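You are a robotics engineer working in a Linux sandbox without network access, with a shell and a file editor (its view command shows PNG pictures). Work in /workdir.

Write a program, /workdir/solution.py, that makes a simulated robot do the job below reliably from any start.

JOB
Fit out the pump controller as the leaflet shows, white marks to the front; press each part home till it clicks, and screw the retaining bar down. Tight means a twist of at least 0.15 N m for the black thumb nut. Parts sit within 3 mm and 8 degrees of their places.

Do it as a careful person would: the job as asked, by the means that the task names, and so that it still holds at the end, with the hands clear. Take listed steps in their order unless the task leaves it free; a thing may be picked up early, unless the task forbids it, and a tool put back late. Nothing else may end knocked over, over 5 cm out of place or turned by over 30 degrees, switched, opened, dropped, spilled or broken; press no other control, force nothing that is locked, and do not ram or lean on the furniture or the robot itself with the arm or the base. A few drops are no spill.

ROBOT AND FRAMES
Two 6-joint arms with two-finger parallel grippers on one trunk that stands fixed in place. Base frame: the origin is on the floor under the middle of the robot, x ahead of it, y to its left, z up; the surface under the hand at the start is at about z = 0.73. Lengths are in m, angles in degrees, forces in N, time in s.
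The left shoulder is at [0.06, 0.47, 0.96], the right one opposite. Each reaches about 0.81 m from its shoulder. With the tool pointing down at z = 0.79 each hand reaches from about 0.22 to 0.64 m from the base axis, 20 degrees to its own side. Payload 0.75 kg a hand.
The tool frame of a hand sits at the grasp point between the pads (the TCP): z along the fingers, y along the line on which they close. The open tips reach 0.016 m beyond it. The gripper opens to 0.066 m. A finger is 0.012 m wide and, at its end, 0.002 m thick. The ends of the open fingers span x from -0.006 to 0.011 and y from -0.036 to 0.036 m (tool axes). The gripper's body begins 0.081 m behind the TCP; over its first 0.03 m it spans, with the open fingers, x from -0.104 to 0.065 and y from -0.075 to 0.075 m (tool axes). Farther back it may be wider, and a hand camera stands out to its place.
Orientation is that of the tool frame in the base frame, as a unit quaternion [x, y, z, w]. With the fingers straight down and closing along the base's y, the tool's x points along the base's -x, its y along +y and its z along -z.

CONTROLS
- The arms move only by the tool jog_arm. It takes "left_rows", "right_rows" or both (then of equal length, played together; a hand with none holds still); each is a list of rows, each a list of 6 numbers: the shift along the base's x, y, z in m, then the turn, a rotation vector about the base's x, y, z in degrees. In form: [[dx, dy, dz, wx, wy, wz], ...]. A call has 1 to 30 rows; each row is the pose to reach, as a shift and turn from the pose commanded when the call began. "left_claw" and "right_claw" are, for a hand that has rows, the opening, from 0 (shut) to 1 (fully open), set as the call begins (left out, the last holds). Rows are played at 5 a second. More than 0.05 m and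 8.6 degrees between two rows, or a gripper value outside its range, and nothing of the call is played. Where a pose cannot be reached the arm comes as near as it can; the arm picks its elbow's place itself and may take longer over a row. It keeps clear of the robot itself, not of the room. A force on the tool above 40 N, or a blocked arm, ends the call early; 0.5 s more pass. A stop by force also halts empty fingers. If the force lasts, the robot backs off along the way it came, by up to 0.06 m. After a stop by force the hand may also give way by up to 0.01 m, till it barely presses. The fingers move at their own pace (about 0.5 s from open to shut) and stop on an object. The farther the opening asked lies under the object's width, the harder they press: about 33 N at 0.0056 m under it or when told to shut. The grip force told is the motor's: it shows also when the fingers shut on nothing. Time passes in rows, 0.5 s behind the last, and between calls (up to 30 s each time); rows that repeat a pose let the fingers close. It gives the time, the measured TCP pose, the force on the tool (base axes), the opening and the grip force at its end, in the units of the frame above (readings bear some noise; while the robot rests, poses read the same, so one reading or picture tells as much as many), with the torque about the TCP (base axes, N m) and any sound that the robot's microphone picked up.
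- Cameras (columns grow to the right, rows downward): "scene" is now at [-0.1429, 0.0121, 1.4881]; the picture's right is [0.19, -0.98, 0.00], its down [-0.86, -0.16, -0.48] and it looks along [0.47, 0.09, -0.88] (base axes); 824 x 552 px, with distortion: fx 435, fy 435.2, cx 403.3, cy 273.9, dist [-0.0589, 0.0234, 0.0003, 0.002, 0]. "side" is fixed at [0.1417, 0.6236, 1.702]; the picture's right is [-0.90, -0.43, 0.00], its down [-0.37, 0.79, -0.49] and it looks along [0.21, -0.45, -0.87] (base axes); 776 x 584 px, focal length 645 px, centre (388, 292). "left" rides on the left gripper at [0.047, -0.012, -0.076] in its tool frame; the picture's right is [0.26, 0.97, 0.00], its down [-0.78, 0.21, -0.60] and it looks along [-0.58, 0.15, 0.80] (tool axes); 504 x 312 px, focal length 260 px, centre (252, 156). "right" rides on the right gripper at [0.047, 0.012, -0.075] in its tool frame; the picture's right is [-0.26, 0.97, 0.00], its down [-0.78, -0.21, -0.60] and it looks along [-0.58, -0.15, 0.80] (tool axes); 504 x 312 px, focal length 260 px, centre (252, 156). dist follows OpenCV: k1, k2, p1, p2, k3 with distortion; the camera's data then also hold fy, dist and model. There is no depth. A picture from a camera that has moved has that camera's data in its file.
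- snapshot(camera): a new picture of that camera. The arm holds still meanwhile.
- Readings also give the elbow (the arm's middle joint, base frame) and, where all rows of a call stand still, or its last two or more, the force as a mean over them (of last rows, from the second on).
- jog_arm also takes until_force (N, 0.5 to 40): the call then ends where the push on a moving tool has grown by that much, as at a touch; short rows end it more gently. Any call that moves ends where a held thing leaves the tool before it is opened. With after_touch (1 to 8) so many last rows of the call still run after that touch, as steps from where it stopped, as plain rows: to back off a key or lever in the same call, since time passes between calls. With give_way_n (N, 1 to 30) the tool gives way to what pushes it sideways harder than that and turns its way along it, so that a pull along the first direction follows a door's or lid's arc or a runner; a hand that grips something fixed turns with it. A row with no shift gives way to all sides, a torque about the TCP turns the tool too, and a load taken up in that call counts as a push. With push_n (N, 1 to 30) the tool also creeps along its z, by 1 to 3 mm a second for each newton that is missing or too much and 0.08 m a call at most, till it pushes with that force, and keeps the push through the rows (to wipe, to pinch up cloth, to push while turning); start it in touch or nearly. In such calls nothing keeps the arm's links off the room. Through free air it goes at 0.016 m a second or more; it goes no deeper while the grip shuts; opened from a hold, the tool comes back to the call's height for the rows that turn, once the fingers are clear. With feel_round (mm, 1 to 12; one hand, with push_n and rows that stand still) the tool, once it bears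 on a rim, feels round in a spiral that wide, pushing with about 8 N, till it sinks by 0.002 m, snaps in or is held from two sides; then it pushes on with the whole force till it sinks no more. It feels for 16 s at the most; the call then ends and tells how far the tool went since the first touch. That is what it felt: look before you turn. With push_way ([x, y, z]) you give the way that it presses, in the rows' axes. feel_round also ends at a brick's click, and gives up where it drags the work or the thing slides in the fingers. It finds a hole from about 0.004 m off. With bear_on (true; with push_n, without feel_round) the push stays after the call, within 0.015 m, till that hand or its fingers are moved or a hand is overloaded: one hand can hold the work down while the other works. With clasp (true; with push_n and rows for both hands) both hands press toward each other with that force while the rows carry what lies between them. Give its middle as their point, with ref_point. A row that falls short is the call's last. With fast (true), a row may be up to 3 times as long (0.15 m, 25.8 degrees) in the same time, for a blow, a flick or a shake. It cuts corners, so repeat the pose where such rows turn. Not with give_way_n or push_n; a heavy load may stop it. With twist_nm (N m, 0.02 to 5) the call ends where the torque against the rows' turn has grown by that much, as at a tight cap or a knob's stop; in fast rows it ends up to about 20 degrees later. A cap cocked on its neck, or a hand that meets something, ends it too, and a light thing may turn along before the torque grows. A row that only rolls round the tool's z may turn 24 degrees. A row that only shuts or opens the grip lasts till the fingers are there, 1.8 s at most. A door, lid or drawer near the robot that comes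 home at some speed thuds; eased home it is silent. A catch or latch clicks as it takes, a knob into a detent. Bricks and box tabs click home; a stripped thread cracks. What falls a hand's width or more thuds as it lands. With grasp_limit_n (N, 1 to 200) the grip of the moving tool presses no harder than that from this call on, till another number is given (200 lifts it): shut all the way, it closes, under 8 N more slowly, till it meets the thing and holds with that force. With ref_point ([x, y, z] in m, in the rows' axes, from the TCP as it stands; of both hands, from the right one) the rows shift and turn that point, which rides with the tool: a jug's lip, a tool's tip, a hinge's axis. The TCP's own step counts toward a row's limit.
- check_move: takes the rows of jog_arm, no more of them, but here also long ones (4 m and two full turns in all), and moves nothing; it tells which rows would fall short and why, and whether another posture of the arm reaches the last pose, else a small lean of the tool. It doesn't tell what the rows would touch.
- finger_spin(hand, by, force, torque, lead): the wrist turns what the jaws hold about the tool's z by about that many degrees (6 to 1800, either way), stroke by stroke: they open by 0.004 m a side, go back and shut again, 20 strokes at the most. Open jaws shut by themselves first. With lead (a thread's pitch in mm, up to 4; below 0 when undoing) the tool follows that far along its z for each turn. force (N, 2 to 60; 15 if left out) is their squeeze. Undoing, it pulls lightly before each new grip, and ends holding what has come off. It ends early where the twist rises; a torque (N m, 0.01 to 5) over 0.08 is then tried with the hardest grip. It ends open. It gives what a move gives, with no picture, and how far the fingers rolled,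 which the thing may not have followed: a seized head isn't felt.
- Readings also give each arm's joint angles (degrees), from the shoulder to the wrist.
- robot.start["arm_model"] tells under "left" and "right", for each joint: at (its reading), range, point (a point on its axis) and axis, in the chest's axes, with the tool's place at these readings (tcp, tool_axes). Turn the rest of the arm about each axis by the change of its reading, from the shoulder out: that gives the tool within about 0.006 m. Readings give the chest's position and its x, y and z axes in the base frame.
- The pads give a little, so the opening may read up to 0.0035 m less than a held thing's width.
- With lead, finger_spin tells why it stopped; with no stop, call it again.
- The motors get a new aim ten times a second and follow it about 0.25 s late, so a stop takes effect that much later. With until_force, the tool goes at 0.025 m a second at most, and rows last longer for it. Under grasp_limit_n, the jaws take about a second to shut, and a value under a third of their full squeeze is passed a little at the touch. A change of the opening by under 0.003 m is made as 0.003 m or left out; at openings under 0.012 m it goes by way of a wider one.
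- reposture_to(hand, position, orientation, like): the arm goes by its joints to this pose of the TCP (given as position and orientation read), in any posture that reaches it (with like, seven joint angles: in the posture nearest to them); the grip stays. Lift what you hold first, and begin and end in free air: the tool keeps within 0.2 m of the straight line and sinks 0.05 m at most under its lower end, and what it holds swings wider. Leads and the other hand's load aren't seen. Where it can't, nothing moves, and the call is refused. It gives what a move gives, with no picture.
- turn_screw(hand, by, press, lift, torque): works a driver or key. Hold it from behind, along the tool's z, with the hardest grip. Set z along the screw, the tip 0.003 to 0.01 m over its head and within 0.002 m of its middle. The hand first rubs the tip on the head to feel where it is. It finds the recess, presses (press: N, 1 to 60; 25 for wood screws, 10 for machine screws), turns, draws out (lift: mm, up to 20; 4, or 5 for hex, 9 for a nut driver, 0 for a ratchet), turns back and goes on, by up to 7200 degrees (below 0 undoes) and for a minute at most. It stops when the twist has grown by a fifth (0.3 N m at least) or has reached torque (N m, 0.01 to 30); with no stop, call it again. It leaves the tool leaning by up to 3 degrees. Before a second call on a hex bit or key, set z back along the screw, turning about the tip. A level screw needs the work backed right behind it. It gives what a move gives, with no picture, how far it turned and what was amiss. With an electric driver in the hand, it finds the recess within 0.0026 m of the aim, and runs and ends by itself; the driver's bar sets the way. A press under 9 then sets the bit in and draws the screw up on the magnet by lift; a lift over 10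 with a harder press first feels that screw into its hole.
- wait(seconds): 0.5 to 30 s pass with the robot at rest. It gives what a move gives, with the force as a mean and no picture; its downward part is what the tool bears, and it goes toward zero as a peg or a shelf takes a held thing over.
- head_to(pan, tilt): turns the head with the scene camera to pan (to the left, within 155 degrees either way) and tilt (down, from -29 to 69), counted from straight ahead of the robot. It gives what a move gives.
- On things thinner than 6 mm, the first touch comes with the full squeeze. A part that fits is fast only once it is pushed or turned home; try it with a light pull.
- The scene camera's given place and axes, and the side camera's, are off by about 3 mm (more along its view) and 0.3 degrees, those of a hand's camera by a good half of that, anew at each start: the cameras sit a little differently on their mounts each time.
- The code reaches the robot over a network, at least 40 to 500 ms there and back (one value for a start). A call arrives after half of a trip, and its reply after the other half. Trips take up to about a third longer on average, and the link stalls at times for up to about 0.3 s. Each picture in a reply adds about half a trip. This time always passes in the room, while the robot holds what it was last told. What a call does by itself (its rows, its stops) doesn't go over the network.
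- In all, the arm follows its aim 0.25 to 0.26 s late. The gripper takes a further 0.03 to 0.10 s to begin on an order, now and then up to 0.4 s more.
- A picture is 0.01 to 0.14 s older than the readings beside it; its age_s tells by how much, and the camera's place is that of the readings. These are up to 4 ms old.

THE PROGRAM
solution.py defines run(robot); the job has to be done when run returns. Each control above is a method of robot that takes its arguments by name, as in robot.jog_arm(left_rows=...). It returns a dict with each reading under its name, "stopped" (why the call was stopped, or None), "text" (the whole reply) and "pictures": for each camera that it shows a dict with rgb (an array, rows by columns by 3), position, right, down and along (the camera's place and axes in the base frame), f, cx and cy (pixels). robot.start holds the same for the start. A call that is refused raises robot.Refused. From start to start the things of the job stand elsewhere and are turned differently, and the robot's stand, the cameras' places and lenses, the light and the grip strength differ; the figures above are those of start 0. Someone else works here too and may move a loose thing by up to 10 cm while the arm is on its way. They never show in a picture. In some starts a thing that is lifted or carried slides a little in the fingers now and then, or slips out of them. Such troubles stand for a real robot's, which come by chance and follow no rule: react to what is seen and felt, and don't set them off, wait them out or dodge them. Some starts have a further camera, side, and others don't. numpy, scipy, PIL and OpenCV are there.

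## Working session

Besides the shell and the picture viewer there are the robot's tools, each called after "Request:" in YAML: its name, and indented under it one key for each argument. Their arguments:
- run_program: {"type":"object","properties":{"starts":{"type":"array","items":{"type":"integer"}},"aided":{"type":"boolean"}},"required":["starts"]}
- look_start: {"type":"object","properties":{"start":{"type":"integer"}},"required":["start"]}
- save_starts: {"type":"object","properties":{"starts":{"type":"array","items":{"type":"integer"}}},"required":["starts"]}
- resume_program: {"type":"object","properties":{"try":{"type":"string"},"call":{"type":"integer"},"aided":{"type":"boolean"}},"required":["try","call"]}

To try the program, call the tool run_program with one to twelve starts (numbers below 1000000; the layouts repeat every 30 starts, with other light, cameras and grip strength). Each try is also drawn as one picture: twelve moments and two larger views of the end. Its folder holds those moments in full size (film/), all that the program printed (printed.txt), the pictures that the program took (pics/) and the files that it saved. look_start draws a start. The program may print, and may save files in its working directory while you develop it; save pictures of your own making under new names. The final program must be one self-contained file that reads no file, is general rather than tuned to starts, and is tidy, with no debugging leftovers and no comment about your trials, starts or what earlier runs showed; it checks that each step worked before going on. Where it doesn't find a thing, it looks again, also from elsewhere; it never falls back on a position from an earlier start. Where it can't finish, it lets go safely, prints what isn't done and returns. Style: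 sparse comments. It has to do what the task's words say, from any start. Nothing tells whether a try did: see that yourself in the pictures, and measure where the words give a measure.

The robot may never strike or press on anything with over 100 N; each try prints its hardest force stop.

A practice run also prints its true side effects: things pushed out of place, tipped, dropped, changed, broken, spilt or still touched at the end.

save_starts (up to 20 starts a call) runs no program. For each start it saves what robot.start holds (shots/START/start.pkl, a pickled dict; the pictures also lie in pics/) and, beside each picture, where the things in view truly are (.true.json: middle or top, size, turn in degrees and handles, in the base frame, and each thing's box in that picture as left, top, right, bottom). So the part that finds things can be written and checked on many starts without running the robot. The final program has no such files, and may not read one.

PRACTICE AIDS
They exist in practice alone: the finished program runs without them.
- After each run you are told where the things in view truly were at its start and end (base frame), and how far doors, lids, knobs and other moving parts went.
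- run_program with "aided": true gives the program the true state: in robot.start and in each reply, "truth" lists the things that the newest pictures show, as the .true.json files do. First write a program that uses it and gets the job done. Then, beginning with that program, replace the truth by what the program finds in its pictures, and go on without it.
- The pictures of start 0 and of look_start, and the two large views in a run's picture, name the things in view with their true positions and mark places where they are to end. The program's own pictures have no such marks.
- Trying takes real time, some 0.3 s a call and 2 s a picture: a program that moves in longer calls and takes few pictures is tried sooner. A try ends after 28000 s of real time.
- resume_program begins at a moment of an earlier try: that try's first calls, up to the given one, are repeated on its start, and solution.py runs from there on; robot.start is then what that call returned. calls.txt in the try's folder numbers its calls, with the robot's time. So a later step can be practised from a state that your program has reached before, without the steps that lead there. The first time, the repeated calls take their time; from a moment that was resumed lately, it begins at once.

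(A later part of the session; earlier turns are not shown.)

```bash
cd /workdir && cat src/arm.py
```

```text
def finger_model(gap):
    blade = [(x, y, 15.15) for x in (-1.07, 8.74) for y in (-.19, 1.54)] + [(25, 4.1, -42), (20.7, 25, -42), (-25.9, 6.54, -55), (-25.9, 20, -55)]
    root = [(x, y, z) for x, z in disc(24.6, -46.8, 5, 8) for y in (6.1, 25.3)] + [(x, y, -78) for x in (17.5, -10) for y in (4.5, 22.5)]
    return Model([Solid([(x, side * (gap / MM / 2 + y), z) for x, y, z in corners], BLACK, weight)
                  for side in (-1, 1) for corners, weight in ((blade, 1), (root, 0))])


class FingerOutline(Outline):
    """The fingers are darker than whatever lies behind them."""

    def __init__(self, pic, things):
        super().__init__(pic, things)
        self.step[:] = np.where(np.isfinite(trace(things, pic.rays(self.px + self.across))[0]), -80, 80)[:, None]
        self.weights = self.weights * ~self.crease


OPEN = .066
FINGER = Model(finger_model(0).solids[2:]).skin(7)
FINGER = np.vstack([FINGER[FINGER[:, 2] < .008], np.c_[tuple(grid([-2, 2, 6, 10], [0, 2.5], [9, 13, 16]))] * MM])
PALM_BOXES = [box(-22, 22, -75, 75, -105, -81, BLACK), box(-104, -22, -23, 23, -132, -94, BLACK), box(22, 65, -22, 22, -100, -72, BLACK)]
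PALM = Model(PALM_BOXES).skin(16)
EDGES = [np.vstack([model.corners, model.points]) for model in (Model(finger_model(0).solids[2:3], 9), Model(PALM_BOXES, 30))]


def hand_points(gap, finger=FINGER, palm=PALM):
    finger = finger + Y * gap / 2
    return np.vstack([finger, finger * [1, -1, 1], palm])


class Room:
    """Things to keep clear of, as (model, pose) pairs."""

    def __init__(self, things):
        self.things = things

    def clearance(self, points, within=.02):
        """The least distance of each set of points from the things."""
        least = np.full(points.shape[:-2], within)
        low, high = points.reshape(-1, 3).min(0) - within, points.reshape(-1, 3).max(0) + within
        for model, T in self.things:
            corners = apply(T, model.corners)
            if np.all(corners.min(0) < high) and np.all(corners.max(0) > low):
                least = np.minimum(least, model.distance(apply(inv(T), points), within).min(-1))
        return least

    def reliefs(self):
        """Heights in cells of 1 mm, with every thing widened by 1, 5 and 40 mm."""
        top = np.full((1200, 1600), -.01, 'f4')
        for c in sorted((apply(T, s.corners * MM) for model, T in self.things for s in model.solids), key=lambda c: c[:, 2].max()):
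            cv2.fillConvexPoly(top, cv2.convexHull(np.rint(c[:, 1::-1] / MM + [800, 600]).astype('i4')), float(c[:, 2].max()))
        return [cv2.dilate(top, np.ones((2 * k + 1,) * 2)) for k in (1, 4, 40)]

    def headroom(self, points, *reliefs):
        """How far each set of points stays above some of the reliefs."""
        i, j = (np.clip(points[..., k] * 1000 + (middle + .5), 0, 2 * middle - 1).astype('i4') for k, middle in enumerate((600, 800)))
        return [(points[..., 2] - self.reliefs[k].take(i * 1600 + j)).min(-1) for k in reliefs]


class Sense:
    """Learns where an arm truly is, on the board, from pictures taken with its camera."""
    OFFSET = (np.array([2, 2, 2, 3.5, 3, 3.5]) * DEG) ** 2
    LOCAL = (np.array([.1, .15, .15, .25, .25, .25]) * DEG) ** 2
    PLAY = (np.array([.03, .04, .04, .08, .08, .08]) * DEG) ** 2
    STAND, MOUNT = doubt(4, [.1, .1, .3]), doubt(.4, .2)

    def __init__(self, hand, base, mount):
        self.hand, self.told_base, self.told_mount = hand, base, mount
        self.base, self.mount = base, mount
        self.seen, self.pulls, self.stand_error, self.mount_error = [], np.zeros((0, 6)), np.zeros(6), np.zeros(6)

    def likeness(self, q):
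        """The covariance of each joint's error at q with that at the postures seen."""
        known = np.reshape([s[0] for s in self.seen], (-1, 6))
        apart = norm((q[..., None, :] - known) / (np.array([25, 20, 25, 40, 30, 70]) * DEG))[..., None]
        return self.OFFSET + self.LOCAL * (1 + 1.7 * apart) * np.exp(-1.7 * apart)

    def error(self, q):
        return (self.likeness(q) * self.pulls).sum(-2) if len(self.pulls) else np.zeros(q.shape)

    def tool(self, q):
        return self.base @ chain(self.hand, q + self.error(q))[2]

    def joints(self, T):
        true = solve(self.hand, inv(self.base) @ T)
        return true - self.error(true - self.pulls.sum(0) * self.OFFSET)

    def rates(self, q):
        points, axes, T = chain(self.hand, q + self.error(q))
        return adjoint(self.base) @ np.vstack([np.cross(points, axes).T, axes.T]), adjoint(self.base @ T @ self.mount)

    def kinship(self, S, A, likeness):
        return (np.einsum('aj,nj,nbj->anb', S, likeness, self.S) + np.einsum('aj,nbj->anb', A @ self.MOUNT, self.A) + self.STAND[:, None]).reshape(6, -1)

    def spread(self, q):
        """The covariance of the camera's pose, as a twist in the board's axes."""
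        S, A = self.rates(q)
        spread = S * (self.OFFSET + self.LOCAL + self.PLAY) @ S.T + A @ self.MOUNT @ A.T + self.STAND
        if self.seen:
            k = self.kinship(S, A, self.likeness(q))
            spread = spread - k @ np.linalg.solve(self.gram, k.T)
        return (spread + spread.T) / 2

    def learn(self, q, camera, noise):
        self.pulls = np.vstack([self.pulls, np.zeros(6)])
        self.seen.append((q, camera, noise))
        if len(self.seen) > 70:
            oldest = int(np.argmin([min(norm(a[0] - b[0]) for b in self.seen[i + 1:]) for i, a in enumerate(self.seen[:-1])]))
            self.pulls[-1] = self.pulls[oldest]
            self.pulls = np.delete(self.pulls, oldest, 0)
            del self.seen[oldest]
        for _ in range(3 if len(self.seen) < 5 else 1):
            self.S, self.A = map(np.array, zip(*(self.rates(s[0]) for s in self.seen)))
            self.gram, misses = np.vstack([self.kinship(S, A, self.likeness(s[0])) for S, A, s in zip(self.S, self.A, self.seen)]), []
            for i, ((at, place, noise), S, A) in enumerate(zip(self.seen, self.S, self.A)):
                self.gram[6 * i:6 * i + 6, 6 * i:6 * i + 6] += noise + S * self.PLAY @ S.T
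                misses.append(unscrew(place @ inv(self.tool(at) @ self.mount)) + S @ self.error(at) + A @ self.mount_error + self.stand_error)
            pulls = np.linalg.solve(self.gram, np.ravel(misses)).reshape(-1, 6)
            self.pulls = np.einsum('naj,na->nj', self.S, pulls)
            self.stand_error, self.mount_error = self.STAND @ pulls.sum(0), self.MOUNT @ np.einsum('naj,na->j', self.A, pulls)
            self.base, self.mount = screw(self.stand_error) @ self.told_base, self.told_mount @ screw(self.mount_error)


class Arm:
    """Moves one arm to true poses on the board, making up for the sag and the friction of its joints."""
    SAG, FRICTION, DRAG = np.array([[0, 2.29, 1.73, 7.9, 4.8, 0], [.07, .04, .39, .1, .15, .13], [0, 1.55, 0, 2.8, 0, 0]]) * DEG
    STIFFNESS = np.array([1.8, 4.8, 5, .7, 2, .15]) / DEG
    LAG_DOUBT = np.array([[.03, .12, .15, .08, .1, .05], [.04, .12, .1, .05, .06, .05]]).T[..., None] ** 2 * np.eye(2)

    def __init__(self, robot, hand):
        self.robot, self.hand = robot, hand
        self.clicks = 0
        self.read(robot.start)
        self.lag, self.lag_spread = np.zeros((6, 2)), self.LAG_DOUBT.copy()
        self.aim = self.aim_for(self.q, 0)
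        self.thing, self.grasp, self.width = None, None, 0
        pic = Picture(robot.start['pictures'][hand])
        self.told_mount = inv(chain(hand, self.q)[2]) @ pic.told
        fit = Fit(pic, [(finger_model(self.gap), inv(self.told_mount))], doubt(1.5, .1), spans=(12, 8, 5, 3, 2), edges_of=FingerOutline)
        self.sense = Sense(hand, pose(), inv(fit.pose))

    def read(self, reply):
        self.reply, told = reply, {key[len(self.hand) + 1:]: value for key, value in reply.items() if key.startswith(self.hand)}
        self.gap, self.grip, self.force, self.torque = told['finger_gap'], told['grip_force'], np.array(told['force']), np.array(told['ft_torque'])
        self.clicks += any(line.startswith('heard') and ('snap' in line or 'click' in line) for line in reply.get('text', '').splitlines())
        q = np.delete(told['joint angles'], 2) * DEG * SIGN[self.hand]
        T, read = chain(self.hand, q)[2], pose(told['position'], Rotation.from_quat(told['orientation']).as_matrix())
        weights = 1 / np.r_[[.1 * MM] * 3, [.07 * DEG] * 3, [.04 * DEG] * 6]
        miss = np.r_[(read - T)[:3, 3], turn_between(T, read), np.zeros(6)]
        self.q = q + np.linalg.lstsq(np.vstack([jacobian(self.hand, q), np.eye(6)]) * weights[:, None], miss * weights, rcond=None)[0]

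    @property
    def tool(self):
        return self.sense.tool(self.q)

    @property
    def load(self):
        return apply(self.grasp, self.thing.kind.skin) if self.thing else ()

    def slack(self, T):
        """How far (degrees) the joints stay inside their ranges at these poses."""
        true = solve(self.hand, inv(self.sense.base) @ T)
        q = true - self.sense.pulls.sum(0) * self.sense.OFFSET
        return np.minimum(np.minimum(q - LOWEST, HIGHEST - q).min(-1), true[..., 2] - LOWEST[2]) / DEG

    def clearance(self, T, room, gap=None, load=(), within=.02):
        """The least distance of hand, forearm and load from the room at these tool poses."""
        points = np.vstack([hand_points(self.gap if gap is None else gap), np.reshape(load, (-1, 3))])
        joints = apply(self.sense.base, chain(self.hand, solve(self.hand, inv(self.sense.base) @ T))[0])
        forearm = joints[..., 3:4, :] + np.linspace(0, 1, 7)[:, None] * (joints[..., 2:3, :] - joints[..., 3:4, :])
        links = np.concatenate([apply(T, np.outer([-.13, -.165], Z)), forearm], -2)
        return np.minimum(room.clearance(apply(T, points), within), room.clearance(links, within + .042) - .042)

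    def play(self, aims, claw=None, **options):
        """Sends joint aims as rows; tells why the arm stopped, if it did."""
        if claw is not None:
            options[self.hand + '_claw'] = float(np.clip(claw / OPEN, 0, 1))
        way = np.array([self.aim] + list(aims))
        shift, angle = gap_between(chain(self.hand, way[:-1])[2], chain(self.hand, way[1:])[2])
        aims = np.vstack([np.linspace(a, b, int(parts) + 2)[1:] for a, b, parts in zip(way, way[1:], np.maximum(shift / 46, angle / 8.1))])
        for first in range(0, len(aims), 30):
            some = aims[first:first + 30]
            A, T = chain(self.hand, self.aim)[2], chain(self.hand, some)[2]
            rows = np.c_[(T - A)[:, :3, 3], turn_between(A, T) / DEG].round(6).tolist()
            self.read(self.robot.jog_arm(**{self.hand + '_rows': rows}, **options))
            self.aim = some[-1]
            if self.reply['stopped']:
                self.aim = self.q.copy()
                return self.reply['stopped']
            if 'out of reach' in self.reply['text']:
                return 'out of reach'

    def spaced(self, way, step, turn):
        """Postures along a way of postures, no farther apart than step (mm) and turn (degrees)."""
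        share = np.linspace(0, len(way) - 1, 30 * len(way))
        fine = np.stack([np.interp(share, np.arange(len(way)), joint) for joint in np.transpose(way)], -1)
        T = chain(self.hand, fine)[2]
        shift, angle = gap_between(T[:-1], T[1:])
        length = np.r_[0, np.cumsum(np.maximum(np.maximum(shift / step, angle / turn), np.abs(np.diff(fine, axis=0)).max(1) / DEG / turn / 1.3))]
        return np.stack([np.interp(np.linspace(0, length[-1], int(length[-1]) + 2), length, joint) for joint in fine.T], -1)

    def aim_for(self, q, sides):
        """The aim that brings each joint to q when it comes there upward (1) or downward (-1)."""
        points, axes, T = chain(self.hand, q)
        lever = np.cross(axes, .3 * T[:3, 3] + .7 * points[3] - points)[:, 2]
        return q + self.SAG * lever + self.lag[:, 0] + sides * (self.FRICTION + self.DRAG * np.abs(lever) + self.lag[:, 1])

    def learn_lag(self, sides, gone, noise):
        self.lag_spread += (self.LAG_DOUBT - self.lag_spread) * min(.03 + gone, .6)
        miss = self.aim - self.aim_for(self.q, sides)
        if np.abs(miss).max() < .8 * DEG:
            h = np.c_[np.ones(6), sides] * np.abs(sides)[:, None]
            gain = np.einsum('jab,jb->ja', self.lag_spread, h)
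            gain /= (gain * h).sum(1, keepdims=True) + noise ** 2
            limit = 3 * DEG * np.sqrt(self.LAG_DOUBT.sum(-1))
            self.lag = np.clip(self.lag + gain * miss[:, None], -limit, limit)
            self.lag_spread -= np.einsum('ja,jb,jbc->jac', gain, h, self.lag_spread)

    def follow(self, way, step=35, turn=7, rest=1, **options):
        """Goes along a way of postures."""
        way = self.spaced([self.q] + list(way), step, turn)
        aims, gone = [], np.zeros(6)
        for change, q in zip(np.diff(way, axis=0), way[1:]):
            gone = np.where(change * gone > 0, gone, 0) + change
            aims.append(self.aim_for(q, np.sign(gone) * (np.abs(gone) > .04 * DEG)))
        stopped = self.play(aims + aims[-1:] * rest, **options)
        if not stopped:
            self.learn_lag(np.sign(gone) * (np.abs(gone) > .3 * DEG), norm(way[-1] - way[0]), .2)
        return stopped

    def reposture(self, aim):
        """Goes to a joint aim in free air, more exactly than by rows."""
        T = chain(self.hand, aim)[2]
        self.read(self.robot.reposture_to(hand=self.hand, position=T[:3, 3].tolist(), orientation=Rotation.from_matrix(T[:3, :3]).as_quat().tolist(),
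                                          like=np.insert(aim * SIGN[self.hand] / DEG, 2, 0).tolist()))
        self.aim = aim

    def settle(self, T, within=1., tries=4, points=np.zeros((1, 3))):
        """Corrects the pose in free air until some points of the tool are off by less than `within` mm; height counts less."""
        for left in range(tries, -1, -1):
            off = norm((apply(self.tool, points) - apply(T, points)) * [1, 1, .4]).max() / MM
            if not left or (off < within and gap_between(self.tool, T)[1] < .25 + .3 * within):
                return off
            goal = self.sense.joints(T)
            sides = np.sign(goal - self.q) * (np.abs(goal - self.q) > .025 * DEG)
            try:
                self.reposture(self.aim_for(goal, sides))
                self.learn_lag(sides, 0, .06)
            except self.robot.Refused:
                self.follow([goal], step=8, turn=3)

    def glide(self, T, step=8, turn=4, **options):
        """Moves the tool in a straight line."""
        shift, angle = gap_between(self.tool, T)
        return self.follow(self.sense.joints(between(self.tool, T, np.linspace(0, 1, int(shift / 10 + angle / 5) + 2)[1:])), step, turn, **options)

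    def bear(self, T, force, point):
        """Makes for a pose and presses straight down there with a point of the tool."""
        wanted = np.r_[Z, np.cross(self.tool[:3, :3] @ point, Z)] * force
        strain = jacobian(self.hand, self.q).T @ (np.r_[self.force, self.torque] - wanted) / self.STIFFNESS
        aim = self.aim + self.sense.joints(T) - self.q + strain
        return self.play(list(self.spaced([self.aim, aim], 5, 2)[1:]) + [aim] * 2)

    def feel(self, reach, force):
        """Feels round for an opening under the held thing."""
        self.play([self.aim] * 3, push_n=force, push_way=[0, 0, -1], feel_round=reach)
        self.take_aim()

    def take_aim(self):
        """Reckons the aim from the strain on the joints, after the robot has moved it by itself."""
        self.aim = self.aim_for(self.q, 0) - jacobian(self.hand, self.q).T @ np.r_[self.force, self.torque] / self.STIFFNESS

    def route(self, T, room):
        """A way of postures to T that keeps clear of the room."""
        ends = np.array([self.q, self.sense.joints(T)])
        poses = self.sense.tool(ends)
        room_at_ends = self.clearance(poses, room, load=self.load)

        def passable(way, margin):
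            at = self.sense.tool(self.spaced(way, 12, 4))
            gone = np.array([gap_between(at, end)[0] for end in poses]) * MM
            needed = np.minimum((room_at_ends[:, None] - 1.5 * MM + 10 * margin * gone).min(0), margin)
            return np.all(self.clearance(at, room, load=self.load) >= needed) and self.slack(at).min() > min(self.slack(poses).min(), 0) - 3

        def raised(q, height):
            T = shifted(self.sense.tool(q), Z * height)
            return self.sense.joints(T) if self.slack(T) > 0 else q - np.array([0, 2.5, -1, 0, 1.5, 0]) * height

        ways = [[ends[0], raised(ends[0], a), raised(ends[1], b), ends[1]] for a, b in sorted(zip(*grid(*[[0, .03, .07, .12, .18]] * 2)), key=sum)]
        for _ in range(100):
            lifted = [self.sense.joints(shifted(T, rng.uniform(0, .1) * Z - rng.uniform(0, .05) * T[:3, 2])) for T in poses]
            via = np.clip(raised(ends.mean(0), .1) + rng.normal(size=6) * np.array([15, 15, 15, 20, 20, 30]) * DEG, LOWEST, HIGHEST)
            ways.append([ends[0], lifted[0], via, lifted[1], ends[1]])
        for margin, way in itertools.product((.015, .006), ways):
            if passable(way, margin):
                return way[1:]
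        raise Trouble('no free way for the %s arm' % self.hand)

    def travel(self, T, room, **options):
        if self.follow(self.route(T, room), **options):
            raise Trouble('the %s arm was stopped on its way' % self.hand)

    def claw(self, gap, **options):
        self.play([self.aim], claw=gap, **options)

    def snap(self):
        """A picture with the camera's pose on the board, as far as it is known; the fingers are masked."""
        pic = Picture(self.robot.snapshot(camera=self.hand)['pictures'][self.hand])
        self.q = solve(self.hand, pic.told @ inv(self.told_mount))
        pic.hidden = pic.cover(finger_model(self.gap), inv(self.sense.mount), 4)
        pic.place, pic.spread = self.tool @ self.sense.mount, self.sense.spread(self.q)
        return pic
```

```bash
cd /workdir && cat src/fit.py src/nuts.py
```

```text
def swung(point, x, y, roll, pitch):
    """A turn (degrees) about a point, with a level shift (mm)."""
    return pose(point + np.array([x, y, 0]) * MM, rot(X, roll) @ rot(Y, pitch)) @ pose(-point)


class Fitter(Handler):
    """Puts the parts in their places."""

    def fetch(self, thing):
        """Takes a thing, regripping it as needed, and holds it over its seat; gives the arm."""
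        for _ in range(25):
            with contextlib.suppress(Lost):
                if not any(arm.thing for arm in self.arms.values()):
                    self.find(thing)
                arm, hold, width, P, is_seat = Planner(self, thing).next_step()
                if not arm.thing:
                    self.pick(arm, thing, hold, width)
                elif not is_seat:
                    self.set_down(arm, P)
                else:
                    thing.seat = P
                    arm.travel(self.over(arm, thing.kind.entry + .018), self.room())
                    if self.study(arm) < 3:
                        return arm
        raise Trouble('it could not be taken to its place')

    def over(self, arm, height, offset=pose()):
        """The tool's pose that holds the thing this high over its seat."""
        return shifted(arm.thing.seat @ offset, Z * height) @ inv(arm.grasp)

    def height(self, arm):
        tips = arm.thing.kind.tips
        return (apply(arm.tool @ arm.grasp, tips) - apply(arm.thing.seat, tips))[:, 2].max()

    def line_up(self, arm, height, offset=pose(), within=.5):
        """Holds the thing over its seat, as exactly as the camera tells."""
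        arm.glide(self.over(arm, height, offset))
        for _ in range(4):
            self.study(arm)
            before = arm.reply
            arm.settle(self.over(arm, height, offset), within, 2, apply(arm.grasp, arm.thing.kind.tips))
            if arm.reply is before:
                return

    def bear(self, arm, force):
        """Presses the held thing straight down, righting it about its tip."""
        seat, tip = arm.thing.seat, arm.thing.kind.tips.mean(0)
        upright = shifted(seat, apply(arm.tool @ arm.grasp, tip) - apply(seat, tip))
        return arm.bear(upright @ inv(arm.grasp), force, apply(arm.grasp, tip))

    def into_socket(self, arm):
        """Brings a plug's tip into its socket and pushes it down; tells whether it is in."""
        entry = arm.thing.kind.entry
        self.line_up(arm, entry + .003)
        arm.glide(self.over(arm, entry - .004), step=2)
        self.bear(arm, 8)
        for reach in 2, 1.5:
            if self.height(arm) > entry - .0033 and not arm.clicks:
                self.doubt_frame(2)
                arm.feel(reach, 12)
                self.bear(arm, 18)
        if self.height(arm) < entry - .0033:
            self.push(arm)
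        self.bear(arm, 0)
        self.study(arm)
        return arm.clicks or self.height(arm) < .005

    def into_slot(self, arm):
        """Dips a card's front corner between the guides, rights the card against the front one and pushes it down."""
        entry, corner = arm.thing.kind.entry, arm.thing.kind.tips[0]
        self.line_up(arm, entry + .008, swung(corner, 3, 0, 0, -5), 1)
        steps = (-4, 3, -5), (-4.5, -2.3, -5), (-6, -2.3, -2.5), (-8, -2, 0), (-11, 0, 0)
        way = [self.over(arm, entry + z * MM, swung(corner, x, 0, 0, pitch)) for z, x, pitch in steps]
        arm.follow(arm.sense.joints(np.array(way)), step=2.5, turn=1)
        self.study(arm)
        if self.height(arm) > entry - .005:
            return False
        for x, y, roll in (0, 0, 0), (-2, 1.5, 0), (0, 0, 1.5), (2, -1.5, 0), (0, 0, -1.5), (-3, 0, 1), (3, 0, -1), (0, 0, 0):
            offset = swung(Z * .035, x, y, roll, 0)
            arm.glide(self.over(arm, .012, offset), step=4)
            arm.glide(self.over(arm, 0, offset), step=2)
            self.push(arm)
            if arm.clicks or self.height(arm) < .0025:
                break
        self.bear(arm, 0)
        self.study(arm)
        return arm.clicks or self.height(arm) < .007

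    def onto_studs(self, arm):
        """Lowers the bar over both studs; tells whether both are in its holes."""
        kind = arm.thing.kind
        self.line_up(arm, kind.entry + .003, within=.6)
        for height in kind.entry - .006, kind.drop:
            arm.glide(self.over(arm, height), step=1.5)
            self.study(arm)
            if self.height(arm) > kind.entry - .003:
                return False
        return True

    def push(self, arm):
        """Pushes the held thing down, harder and harder, until it clicks."""
        force = 18
        self.doubt_frame(1)
        for _ in range(12):
            before = self.height(arm)
            if arm.clicks or force > (34 if before < .008 else 26) or self.bear(arm, force):
                break
            force += 8 * (before - self.height(arm) < .8 * MM)

    def release(self, arm):
        thing = arm.thing
        arm.claw(min(arm.width + thing.kind.spare, OPEN))
        arm.thing, thing.pose = None, arm.tool @ arm.grasp
        arm.glide(backed(arm.tool, .03))
        arm.settle(arm.tool, 0, 1)

    def rise(self, pic, thing):
        """How far a thing stands proud of its seat in a picture, or None if it is not on the seat."""
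        others, fits = self.scenery(thing), []
        for height in 0, .002, .004:
            things = seen_from(pic.place, [(thing.kind.model, shifted(thing.seat, Z * height))] + others)
            fits.append(Fit(pic, things, doubt([.3, .3, 1.5], .7) + carried(inv(thing.seat), pic.spread)))
        fit = self.last_fit = max(fits, key=lambda f: f.score)
        return (pic.place @ fit.pose - thing.seat)[2, 3] if fit.score > .35 else None

    def poke(self, arm, thing, forces):
        """Presses on a thing's top with the shut fingers."""
        top, tip = apply(thing.pose, thing.kind.top), np.array([PAD_X, 0, TIP])
        T = pose(top + Z * .025 - LEANS @ tip, LEANS)
        low = shifted(T, -Z * .032)
        T = T[(np.minimum(arm.slack(T), arm.slack(low)) > 2) & (arm.clearance(low, self.room(thing), 0) > .003)]
        arm.claw(0)
        over = self.go_to_any(arm, T[np.argsort(np.abs(arm.sense.joints(T) - arm.q).max(1) + 8 * T[:, 2, 2])], self.room(), .004)
        self.look(arm)
        arm.glide(shifted(over, -Z * .019))
        arm.settle(shifted(over, -Z * .019), 1, 2, tip[None])
        arm.glide(shifted(over, -Z * .026), step=2)
        self.doubt_frame(1)
        for force in forces:
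            if arm.bear(shifted(over, Z * (arm.tool - over)[2, 3]), force, tip) or arm.clicks:
                break
        arm.glide(over, step=4)
        arm.claw(.05)
        arm.settle(arm.tool, 0, 1)

    def press_home(self, arm, thing):
        """Makes sure that a thing that stands in its socket is home; tells whether it is."""
        for forces in (12, 24, 31, 36), (20, 34, 48), (20, 34, 60), None:
            pic = self.look(arm)
            rise = self.rise(pic, thing)
            if rise is None and not arm.clicks:
                self.check(pic, thing)
                return False
            if (rise or 0) < (.002 if arm.clicks else .0012) and (arm.clicks or not forces):
                return True
            if forces:
                thing.pose = shifted(thing.seat, Z * (rise or 0))
                self.poke(arm, thing, forces)
        return bool(arm.clicks)

    def plug_in(self, thing):
        insert = self.into_slot if thing.kind.racked else self.into_socket
        for _ in range(12):
            with contextlib.suppress(Lost):
                arm = self.fetch(thing)
                arm.clicks = 0
                if not insert(arm):
                    arm.glide(shifted(arm.tool, Z * (thing.kind.entry + .012 - min(self.height(arm), thing.kind.entry))), step=4)
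                    self.study(arm)
                    continue
                self.release(arm)
                if self.press_home(arm, thing):
                    thing.pose, thing.done = thing.seat, True
                    return
        raise Trouble('it did not go in')


PITCH = .0025


class Finisher(Fitter):
    """Screws the thumb nuts down, in strokes of the whole hand round the stud."""

    def round_stud(self, nut, hold, angles, heights):
        return shifted(nut.seat @ pose(R=rot(Z, angles)), np.multiply.outer(heights, Z)) @ hold

    def stroke(self, arm, nut, hold, lowest):
        """The longest clockwise run of angles through which the arm can turn a hold."""
        angles = np.arange(360, -360, -6.)
        low, high = (self.round_stud(nut, hold, angles, height) for height in (lowest, NUT.entry + .006))
        free = np.minimum(arm.slack(low), arm.slack(high)) > 2
        free[1:] &= np.abs(np.diff(arm.sense.joints(low), axis=0)).max(1) < 20 * DEG
        if free.any():
            free[free] = arm.clearance(low[free], self.room(nut), .023 + NUT.spare) > .0015
        ends = np.flatnonzero(np.diff(np.r_[0, free, 0])).reshape(-1, 2)
        return max((angles[a:b] for a, b in ends), key=len, default=angles[:0])

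    def turn(self, arm, nut, hold, angles, heights, **options):
        return arm.follow(arm.sense.joints(self.round_stud(nut, hold, angles, heights)), turn=8, **options)

    def onto_stud(self, arm):
        """Sets a nut on the stud's tip and turns it; tells whether it has sunk onto it."""
        nut = arm.thing
        angles = self.stroke(arm, nut, inv(arm.grasp), NUT.drop)[:30]
        if len(angles) < 2:
            angles = np.zeros(2)
        arm.travel(self.round_stud(nut, inv(arm.grasp), angles[0], NUT.entry + .012), self.room())
        self.line_up(arm, NUT.entry + .003, pose(R=rot(Z, angles[0])))
        self.doubt_frame(1)
        for height in NUT.entry - .003, NUT.entry - .005, NUT.entry - .007:
            arm.glide(self.round_stud(nut, inv(arm.grasp), angles[0], height), step=1.5)
            log('  set', height / MM, tiperr(arm), arm.force)
        for some in np.array_split(angles, 3):
            self.turn(arm, nut, inv(arm.grasp), some, height)
            log('  turned', tiperr(arm), arm.force, arm.torque, said(arm))
        return self.height(arm) < NUT.entry - .003

    def nut_height(self, arm, nut):
        """How high the nut stands on its stud, or None if it is not there."""
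        pic, fits = self.look(arm), []
        for height in np.arange(0, NUT.entry + MM, .002):
            T = shifted(nut.seat, Z * height)
            fits.append(Fit(pic, seen_from(pic.place, [(NUT.model, T)] + self.scenery(nut)), doubt([.2, .2, 1.5], .3) + carried(inv(T), pic.spread)))
        fit = self.last_fit = max(fits, key=lambda f: f.score - .003 * f.surprise)
        return (pic.place @ fit.pose - nut.seat)[2, 3] if fit.score > .35 else None

    def tighten(self, nut):
        holds = [hold for hold, cost in zip(NUT.holds[0], NUT.holds[2]) if hold[1, 1] > .999 and hold[2, 2] < -.45 and not cost]
        options = [(arm, hold, self.stroke(arm, nut, hold, 0)) for arm in self.arms.values() for hold in holds]
        arm, hold, angles = max(options, key=lambda o: min(len(o[2]), 40) - 12 * np.arccos(-o[1][2, 2]) + 2 * (o[0] is self.busy))
        log('stroke', arm.hand, np.arccos(-hold[2, 2]) / DEG, angles[0], angles[-1])
        self.use(arm)
        gap, height = .023 + NUT.spare, max((nut.pose - nut.seat)[2, 3], 0)
        T = self.round_stud(nut, hold, angles[0], height)
        arm.travel(backed(T, .025), self.room(), claw=gap)
        for k in range(8):
            height = self.nut_height(arm, nut)
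            log('nut p%d' % (len(D.pics) - 1), height and height / MM, self.last_fit.score, err(nut.seat, D.pics[-1]['place'] @ self.last_fit.pose))
            height = max(height, 0)
            T = self.round_stud(nut, hold, angles[0], height)
            arm.glide(T)
            arm.settle(T, 1, 2)
            arm.claw(0, grasp_limit_n=GRIPS[k])
            heights = np.maximum(height + PITCH * (angles - angles[0]) / 360, 0)
            for some in np.array_split(np.arange(len(angles)), 4):
                stopped = self.turn(arm, nut, hold, angles[some], heights[some], twist_nm=.25)
                log('  turned', err(nut.seat, arm.tool @ inv(hold)), arm.force, arm.torque, arm.gap / MM, arm.grip, said(arm))
                if stopped:
                    break
            arm.claw(gap)
            self.doubt_frame(.5)
            back = some[-1]
            self.turn(arm, nut, hold, angles[back::-1], heights[back] + MM)
```

```bash
cd /workdir && cat src/base.py src/work.py src/plan.py
```

```text
PARK = {'left': pose([.27, .44, 1.08], DOWN), 'right': pose([.25, -.56, 1.08], DOWN)}
BODY = Model([box(-300, 193, -700, 700, 600, 848, BLACK)] + [prism(disc(60, y, 128, 8), 848, 995, BLACK) for y in (-470, 470)], 500)
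AROUND = Model([box(210, 450, 0, 460, -10, 260, WHITE), box(205, 450, -310, 0, -10, 125, WHITE, 0),
                box(215, 450, -700, -310, -10, 50, WHITE, 0), box(-600, 600, 600, 700, -10, 900, WHITE, 0)])
LEANS = np.unique((lambda az, lean, roll: rot(Z, az) @ rot(Y, lean) @ rot(Z, roll - az) @ DOWN)(
    *grid(np.arange(0, 360, 30), [0, 15, 30, 45], np.arange(0, 360, 22.5))).round(9), axis=0)


def steep(T):
    """Low where the hand's camera looks straight down."""
    return 100 * (T[:, :3, :3] @ unit([-.3, 0, 1]))[:, 2]


class Bench:
    """The two arms and what is known of the things on the board."""

    def __init__(self, robot):
        self.robot, self.base, self.things = robot, pose(), kit()
        self.arms = {hand: Arm(robot, hand) for hand in HANDS}
        self.busy = None
        self.frame, self.frame_doubt, self.fixed = pose(), np.zeros((6, 6)), FIXED

    def known(self, but=None):
        return [(t.kind.model, t.pose) for t in self.things if t.pose is not None and t is not but]

    def scenery(self, but=None):
        held = [(arm.thing.kind.model, arm.tool @ arm.grasp) for arm in self.arms.values() if arm.thing not in (None, but)]
        return [(self.fixed, pose())] + self.known(but) + held

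    def room(self, but=None):
        return Room([(self.fixed, pose()), (AROUND, pose()), (BODY, self.base)] + self.known(but))

    def set_up(self):
        for hand, arm in self.arms.items():
            arm.reposture(solve(hand, PARK[hand]))
        for pan, tilt in (self.robot.start['head pan, tilt'], (0, 52), (25, 55), (-25, 55)):
            self.robot.head_to(pan=pan, tilt=tilt)
            frame, score = find_frame(Picture(self.robot.snapshot(camera='scene')['pictures']['scene']))
            if score > .4:
                break
        else:
            raise Trouble('the controller frame was not found')
        self.base = inv(frame)
        for hand, arm in self.arms.items():
            arm.sense = Sense(hand, self.base, arm.sense.mount)
        pic = self.overview()
        read_rack(pic, [t for t in self.things if t.look == 'card'])
        self.seek(pic, self.things)

    def overview(self):
        """A picture from the head, with both arms out of the way."""
        self.use(None)
        pic = Picture(self.robot.snapshot(camera='scene')['pictures']['scene'])
        fit = best_fit(pic, [(self.fixed, inv(self.base @ pic.told))], carried(self.base @ pic.told, doubt(4, .4)))
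        pic.place, pic.spread, pic.fixed = inv(fit.pose), doubt(.5, .1), self.fixed
        pic.hidden = pic.cover(BODY, inv(pic.place) @ shifted(self.base, [-.013, 0, -.013]), 0)
        pic.cast = colour_cast(pic, self.scenery())
        return pic

    def use(self, arm):
        """Parks the other arm; at its first use an arm takes its bearings from the frame."""
        if self.busy not in (None, arm):
            self.busy.travel(self.base @ PARK[self.busy.hand], self.room())
        self.busy = arm
        if arm and len(arm.sense.seen) < 2:
            side = 1 if arm.hand == 'left' else -1
            for point, distance in ((-.04, .14 * side, .05), .15), ((-.06, .17 * side, .03), .11):
                self.view(arm, np.array(point), distance, margin=.025)
                self.look(arm)

    def look(self, arm):
        """A picture from the hand, placed on the board by the fixed things that it shows."""
        pic = arm.snap()
        if self.frame_doubt[0, 0] > (.45 * MM) ** 2:
            self.follow_frame(pic)
        fit = best_fit(pic, seen_from(pic.place, self.scenery()), pic.spread)
        pic.placed = fit.score > .42 and fit.length > 250 and fit.surprise < 25
        if pic.placed:
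            arm.sense.learn(arm.q, inv(fit.measured), fit.noise)
            pic.place, pic.spread = arm.tool @ arm.sense.mount, inv(inv(pic.spread) + fit.knowledge)
        pic.fit, pic.fixed, pic.cast = fit, self.fixed, colour_cast(pic, self.scenery())
        return pic

    def doubt_frame(self, mm):
        """The frame stands loose on the board, and a push may shift it."""
        self.frame_doubt = self.frame_doubt + doubt([mm, mm, 0], [0, 0, .3 * mm])

    def follow_frame(self, pic):
        frame, rest = (FRAME, self.frame), self.scenery()[1:]
        place, spread = pic.place, pic.spread
        fit = best_fit(pic, seen_from(place, [(BOARD, pose()), frame] + rest), spread)
        if fit.score > .45 and fit.length > 150 and fit.surprise < 12:
            place, spread = inv(fit.pose), inv(inv(spread) + fit.knowledge)
        spread = carried(inv(self.frame), spread) + self.frame_doubt
        fit = best_fit(pic, seen_from(place, [frame, (BOARD, pose())] + rest), spread, keep=3)
        self.frame_fit = fit
        if fit.score > .42 and fit.length > 250:
            gain = self.frame_doubt @ inv(spread + fit.noise)
            move = self.frame @ screw(gain @ unscrew(inv(self.frame) @ place @ fit.measured)) @ inv(self.frame)
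            self.frame, self.frame_doubt = move @ self.frame, self.frame_doubt - gain @ self.frame_doubt
            self.fixed = fixed_model(self.frame)
            for thing in self.things:
                thing.seat = move @ thing.seat
                if thing.done:
                    thing.pose = thing.seat

    def view(self, arm, point, distance, wish=steep, margin=.012):
        """Goes to where the hand's camera sees a point between the finger tips."""
        T = pose(point - distance * (LEANS @ [-.15, 0, 1]), LEANS)
        T = T[arm.slack(T) > 3]
        cost = np.abs(arm.sense.joints(T) - arm.q).max(1) / DEG * .3 + wish(T)
        self.go_to_any(arm, T[np.argsort(cost)], self.room(), margin)

    def go_to_any(self, arm, goals, room, margin):
        """Goes to the first of some poses that is free and has a free way to it."""
        free = (goal for some in np.array_split(goals, len(goals) // 20 + 1) if len(some)
                for goal in some[arm.clearance(some, room, load=arm.load, within=margin + MM) > margin])
        for goal in itertools.islice(free, 4):
            with contextlib.suppress(Trouble):
                arm.travel(goal, room)
                return goal
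        raise Trouble('the %s hand cannot get there' % arm.hand)

    def nearest_arm(self, point):
        """The arm in use, unless the other is much nearer."""
        return min(self.arms.values(), key=lambda arm: max(norm(apply(self.base, SHOULDER[arm.hand]) - point), .62) - .02 * (arm is self.busy))

    def seek(self, pic, things):
        """Gives the missing ones of these things a rough pose if the picture shows them."""
        plan = Map(pic)
        for thing in sorted((t for t in things if t.pose is None), key=lambda t: (t.look == 'grey', -t.kind.radius)):
            fits = (rest_fit(pic, thing.kind, T, self.scenery()) for T in thing.stands[:1] if thing.look == 'bar')
            places = [p for p in plan.blobs(thing.look, self.known(), thing.last_seen) if all(norm(p - q) > .015 for q in thing.ruled_out)][:4]
            for fit in itertools.chain(fits, (locate(pic, thing.kind, p, self.scenery()) for p in places)):
                if fit and fit.merit > .72:
                    thing.pose, thing.rough = fit.on_board, True
                    break

    def confirm(self, pic, thing):
        """Fits a thing anew in a near picture; tells whether it is there."""
        others = self.scenery(thing)
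        fit = rest_fit(pic, thing.kind, thing.pose, others)
        if not thing.stands and (thing.rough or fit.merit < thing.merit - .15):
            fit = max(fit, locate(pic, thing.kind, thing.centre, others) or fit, key=lambda f: f.merit)
        self.last_fit = fit
        if fit.merit > .62:
            thing.pose, thing.rough, thing.merit = fit.on_board, False, fit.merit
        return fit.merit > .62

    def inspect(self, thing):
        """Looks at a roughly known thing from near by, and at others in the same picture."""
        arm = self.nearest_arm(thing.centre)
        self.use(arm)
        self.view(arm, thing.centre, .06 + 1.1 * thing.kind.radius)
        pic = self.look(arm)
        for other in self.things:
            if other is not thing and other.pose is not None and other.rough and not other.stands:
                q = apply(inv(pic.place) @ other.pose, other.kind.skin)
                if norm(q).max() < .2 and pic.shows(pic.pixels(q)).all():
                    self.confirm(pic, other)
        self.check(pic, thing)

    def check(self, pic, thing):
        """Tells whether a thing is still about where it was; if not, seeks it in the rest of the picture."""
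        if self.confirm(pic, thing):
            return True
        self.rule_out(thing)
        self.seek(pic, [thing])
        return False

    def rule_out(self, thing):
        if thing.rough:
            thing.ruled_out.append(thing.centre * [1, 1, 0] + Z * .012)
            thing.pose = None
        else:
            thing.lose()

    def find(self, thing):
        """Makes sure where a thing is, looking from the head and from the hands as needed."""
        lookouts = [np.array([x, y, 0]) for y in np.arange(-.42, .43, .12) for x in (-.15, -.04, .08)]
        if thing.last_seen is not None:
            lookouts.sort(key=lambda point: norm(point - thing.last_seen))
        lookouts = [None] + lookouts[:6] + [None] + lookouts[6:]
        for _ in range(60):
            if thing.pose is not None and not thing.rough:
                thing.ruled_out = []
                return
            try:
                if thing.pose is not None:
                    self.inspect(thing)
                elif lookouts and lookouts[0] is None:
                    lookouts.pop(0)
                    self.seek(self.overview(), self.things)
                elif lookouts:
                    point = lookouts.pop(0)
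                    arm = self.nearest_arm(point)
                    self.use(arm)
                    self.view(arm, point, .18)
                    arm.claw(OPEN)
                    self.seek(self.look(arm), [thing])
            except Trouble:
                if thing.pose is not None:
                    self.rule_out(thing)
        raise Trouble('it was not found')


def backed(T, distance):
    return shifted(T, -distance * T[:3, 2])


class Handler(Bench):
    """Picks things up and sets them down."""

    def pick(self, arm, thing, hold, width):
        """Grips and lifts a thing; where it is not as expected, only what is known of it changes."""
        self.use(arm)
        planned, gap = thing.pose, min(width + thing.kind.spare, OPEN)
        arm.travel(backed(planned @ hold, BACK_OFF), self.room(), claw=max(gap, .05))
        if not self.check(self.look(arm), thing):
            return
        if gap_between(planned @ hold, thing.pose @ hold)[0] > 6 or gap_between(planned, thing.pose)[1] > 6:
            return
        T = thing.pose @ hold
        arm.glide(backed(T, .022), claw=gap)
        arm.settle(backed(T, .022), 1.5, 2)
        arm.glide(T, step=6)
        arm.settle(T, 1.5, 1)
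        off = unscrew(inv(T) @ arm.tool)
        arm.claw(0)
        if not -5 * MM < arm.gap - width < 1.5 * MM:
            self.let_go(arm, thing, gap)
            return
        arm.thing, arm.grasp, arm.width, thing.pose = thing, inv(hold @ screw(off * [1, 0, 1, 0, 1, 0])), width, None
        arm.glide(shifted(arm.tool, Z * thing.kind.lift))
        self.study(arm)

    def study(self, arm):
        """Measures how the thing sits in the fingers; tells by how far (mm) it has moved in them."""
        thing, before = arm.thing, arm.grasp
        pic = self.look(arm)
        things = [(thing.kind.model, inv(arm.sense.mount) @ before)] + seen_from(pic.place, self.scenery(thing))
        pads = inv(before) @ pose([PAD_X, 0, .01])
        firm = Fit(pic, things, carried(pads, doubt([.6, .4, .6], [.7, .8, .7])), spans=(5, 3, 2))
        loose = best_fit(pic, things, carried(pads, doubt([4, .5, 4], [2, 9, 2])))
        fit = self.last_fit = firm if firm.score - .003 * firm.surprise > loose.score - .05 else loose
        self.both = firm, loose
        if arm.gap < arm.width - 7 * MM:
            arm.thing, thing.last_seen = None, arm.tool[:3, 3] * [1, 1, 0]
            raise Lost()
        arm.grasp = arm.sense.mount @ fit.pose
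        if thing.kind is NUT:  # its knurled outline tells its distance less well than the height at which it was gripped
            sight = unit((arm.grasp - arm.sense.mount)[:3, 3])
            arm.grasp = shifted(arm.grasp, sight * np.clip((before - arm.grasp)[2, 3] / sight[2], -.004, .004))
        return norm(apply(arm.grasp, thing.kind.model.corners) - apply(before, thing.kind.model.corners)).max() / MM

    def let_go(self, arm, thing, gap):
        """Opens the fingers, backs off and looks where the thing is now."""
        arm.claw(gap)
        if arm.thing:
            arm.thing, thing.pose = None, arm.tool @ arm.grasp
        arm.glide(backed(arm.tool, BACK_OFF))
        self.check(self.look(arm), thing)

    def set_down(self, arm, P):
        thing = arm.thing
        arm.travel(shifted(P, Z * thing.kind.lift) @ inv(arm.grasp), self.room())
        if self.study(arm) > 3:
            return
        T = P @ inv(arm.grasp)
        arm.glide(shifted(T, Z * .005))
        arm.settle(shifted(T, Z * .005), 1.2, 2)
        if arm.glide(shifted(T, -Z * .0015), step=2.5) or (arm.tool - T)[2, 3] > .004:
            arm.glide(shifted(T, Z * thing.kind.lift))
            thing.stops = []
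            return
        self.let_go(arm, thing, min(arm.width + thing.kind.spare, OPEN))


BACK_OFF, REGRASP = .045, 5


class Planner:
    """Chooses holds and places to set a thing down, so that it gets from where it is to its seat."""

    def __init__(self, bench, thing):
        self.thing, self.kind, self.room, self.arms = thing, thing.kind, bench.room(thing), list(bench.arms.values())
        self.holds, self.widths, self.costs = self.kind.holds
        self.holder = next((arm for arm in self.arms if arm.thing is thing), None)
        if self.holder:
            self.holds = np.concatenate([self.holds, [inv(self.holder.grasp)]])
            self.widths, self.costs = np.r_[self.widths, self.holder.width], np.r_[self.costs, 0]

    def places(self, count):
        """Free poses in which the thing can rest."""
        stands = np.reshape([T for T in self.thing.stands if self.room.clearance(apply(T, self.kind.centre)[None]) > .003], (-1, 4, 4))
        if self.thing.look == 'card':
            return stands
        R = np.array([R for R, _ in self.kind.faces])[rng.choice(len(self.kind.faces), 8 * count, p=self.kind.liking)]
        T = self.kind.resting(rot(Z, rng.uniform(0, 360, len(R))) @ R, rng.uniform([-.165, -.41, 0], [.11, .41, 0], (len(R), 3)))
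        T = np.concatenate([np.reshape(self.thing.stops, (-1, 4, 4)), T])
        T = T[np.all(np.abs(apply(T, self.kind.model.corners)[..., :2] - [-.03, 0]) < [.16, .435], (1, 2))]
        shadow = apply(T, self.kind.skin[::3]) * [1.15, 1.15, 0] - apply(T, self.kind.centre[None]) * [.15, .15, 0]
        return np.concatenate([stands, T[self.room.headroom(shadow, 1)[0] > -MM][:count]])

    def rate(self, P, useful, usual_tilt):
        """What each hold of each arm costs at some poses of the thing."""
        costs = np.full((len(P), 2, len(self.holds)), np.inf, 'f4')
        tilt = np.arccos(np.clip(-P[:, 2, :3] @ self.holds[:, :3, 2].T, -1, 1)) / DEG
        for width in np.unique(self.widths):
            pairs = np.argwhere((tilt < 62) & (self.widths == width) & useful)
            points = hand_points(min(width + self.kind.spare, OPEN), *EDGES).astype('f4')
            for some in np.array_split(pairs, len(pairs) // 3000 + 1):
                T = P[some[:, 0]] @ self.holds[some[:, 1]]
                near, wide = self.room.headroom(apply(T.astype('f4'), points), 0, 1)
                free = (near > 1.2 * MM) & (self.room.headroom(apply(T, np.outer([-.14, -.2], Z)), 2)[0] > .035)
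                (i, j), T = some[free].T, T[free]
                cost = 3 * MM / near[free] + 1.5 * (wide[free] < MM) + self.costs[j] / 2 + (tilt[i, j] / usual_tilt) ** 2
                for k, arm in enumerate(self.arms):
                    slack = arm.slack(np.stack([T, shifted(T, -BACK_OFF * T[:, :3, 2]), shifted(T, self.kind.lift * Z)])).min(0)
                    costs[i, k, j] = np.where(slack > 1, cost + 8 / (np.abs(slack) + 1), np.inf)
        return costs

    def next_step(self):
        """The arm, its hold and its width, the pose to bring the thing to, and whether that is the seat."""
        goals = self.thing.seat @ self.kind.likenesses
        first, last = self.rate((pose() if self.holder else self.thing.pose)[None], True, 50), self.rate(shifted(goals, Z * self.kind.drop), True, self.kind.seat_tilt)
        if self.holder:
            first[:] = np.inf
            first[0, self.arms.index(self.holder), -1] = 0
        useful = np.isfinite(np.concatenate([first, last])).any((0, 1))
        for count, holds, enough in (0, useful, 7), (1200, useful, 17), (1500, True, np.inf):
            P = np.concatenate([[pose()], goals, self.places(count)])
            costs = np.concatenate([first, last, self.rate(P[1 + len(goals):], holds, 50)])
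            if self.holder:
                costs[:, 1 - self.arms.index(self.holder), -1] = np.inf
            total, rows, columns = cheapest(costs.reshape(len(P), -1), 1 + len(goals))
            self.report = count, total, [(p <= len(goals), P[p]) for p in rows], columns, 0
            if total < enough:
                self.thing.stops = P[rows[:-1]]
                arm, hold = divmod(columns[0], len(self.holds))
                return self.arms[arm], self.holds[hold], self.widths[hold], P[rows[0]], rows[0] <= len(goals)
        raise Trouble('no way to bring it to its place was found')


def cheapest(costs, spots):
    """The cheapest way from row 0 to one of the rows before `spots`, setting down three times at most: cost, rows, columns."""
    best, holding, stages = (np.inf, [], []), costs[0], []
    for regrasps in range(4 if len(costs) > spots else 1):
        stages.append((holding, (holding + costs).min(1)))
        p = 1 + stages[-1][1][1:spots].argmin()
        if stages[-1][1][p] < best[0]:
            rows, columns = [p], []
            for k in range(regrasps, -1, -1):
                columns.insert(0, (stages[k][0] + costs[rows[0]]).argmin())
                if k:
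                    rows.insert(0, spots + (stages[k - 1][1][spots:] + costs[spots:, columns[0]]).argmin())
            best = stages[-1][1][p], rows, columns
        holding = (stages[-1][1][spots:, None] + costs[spots:]).min(0, initial=np.inf) + REGRASP
    return best
```

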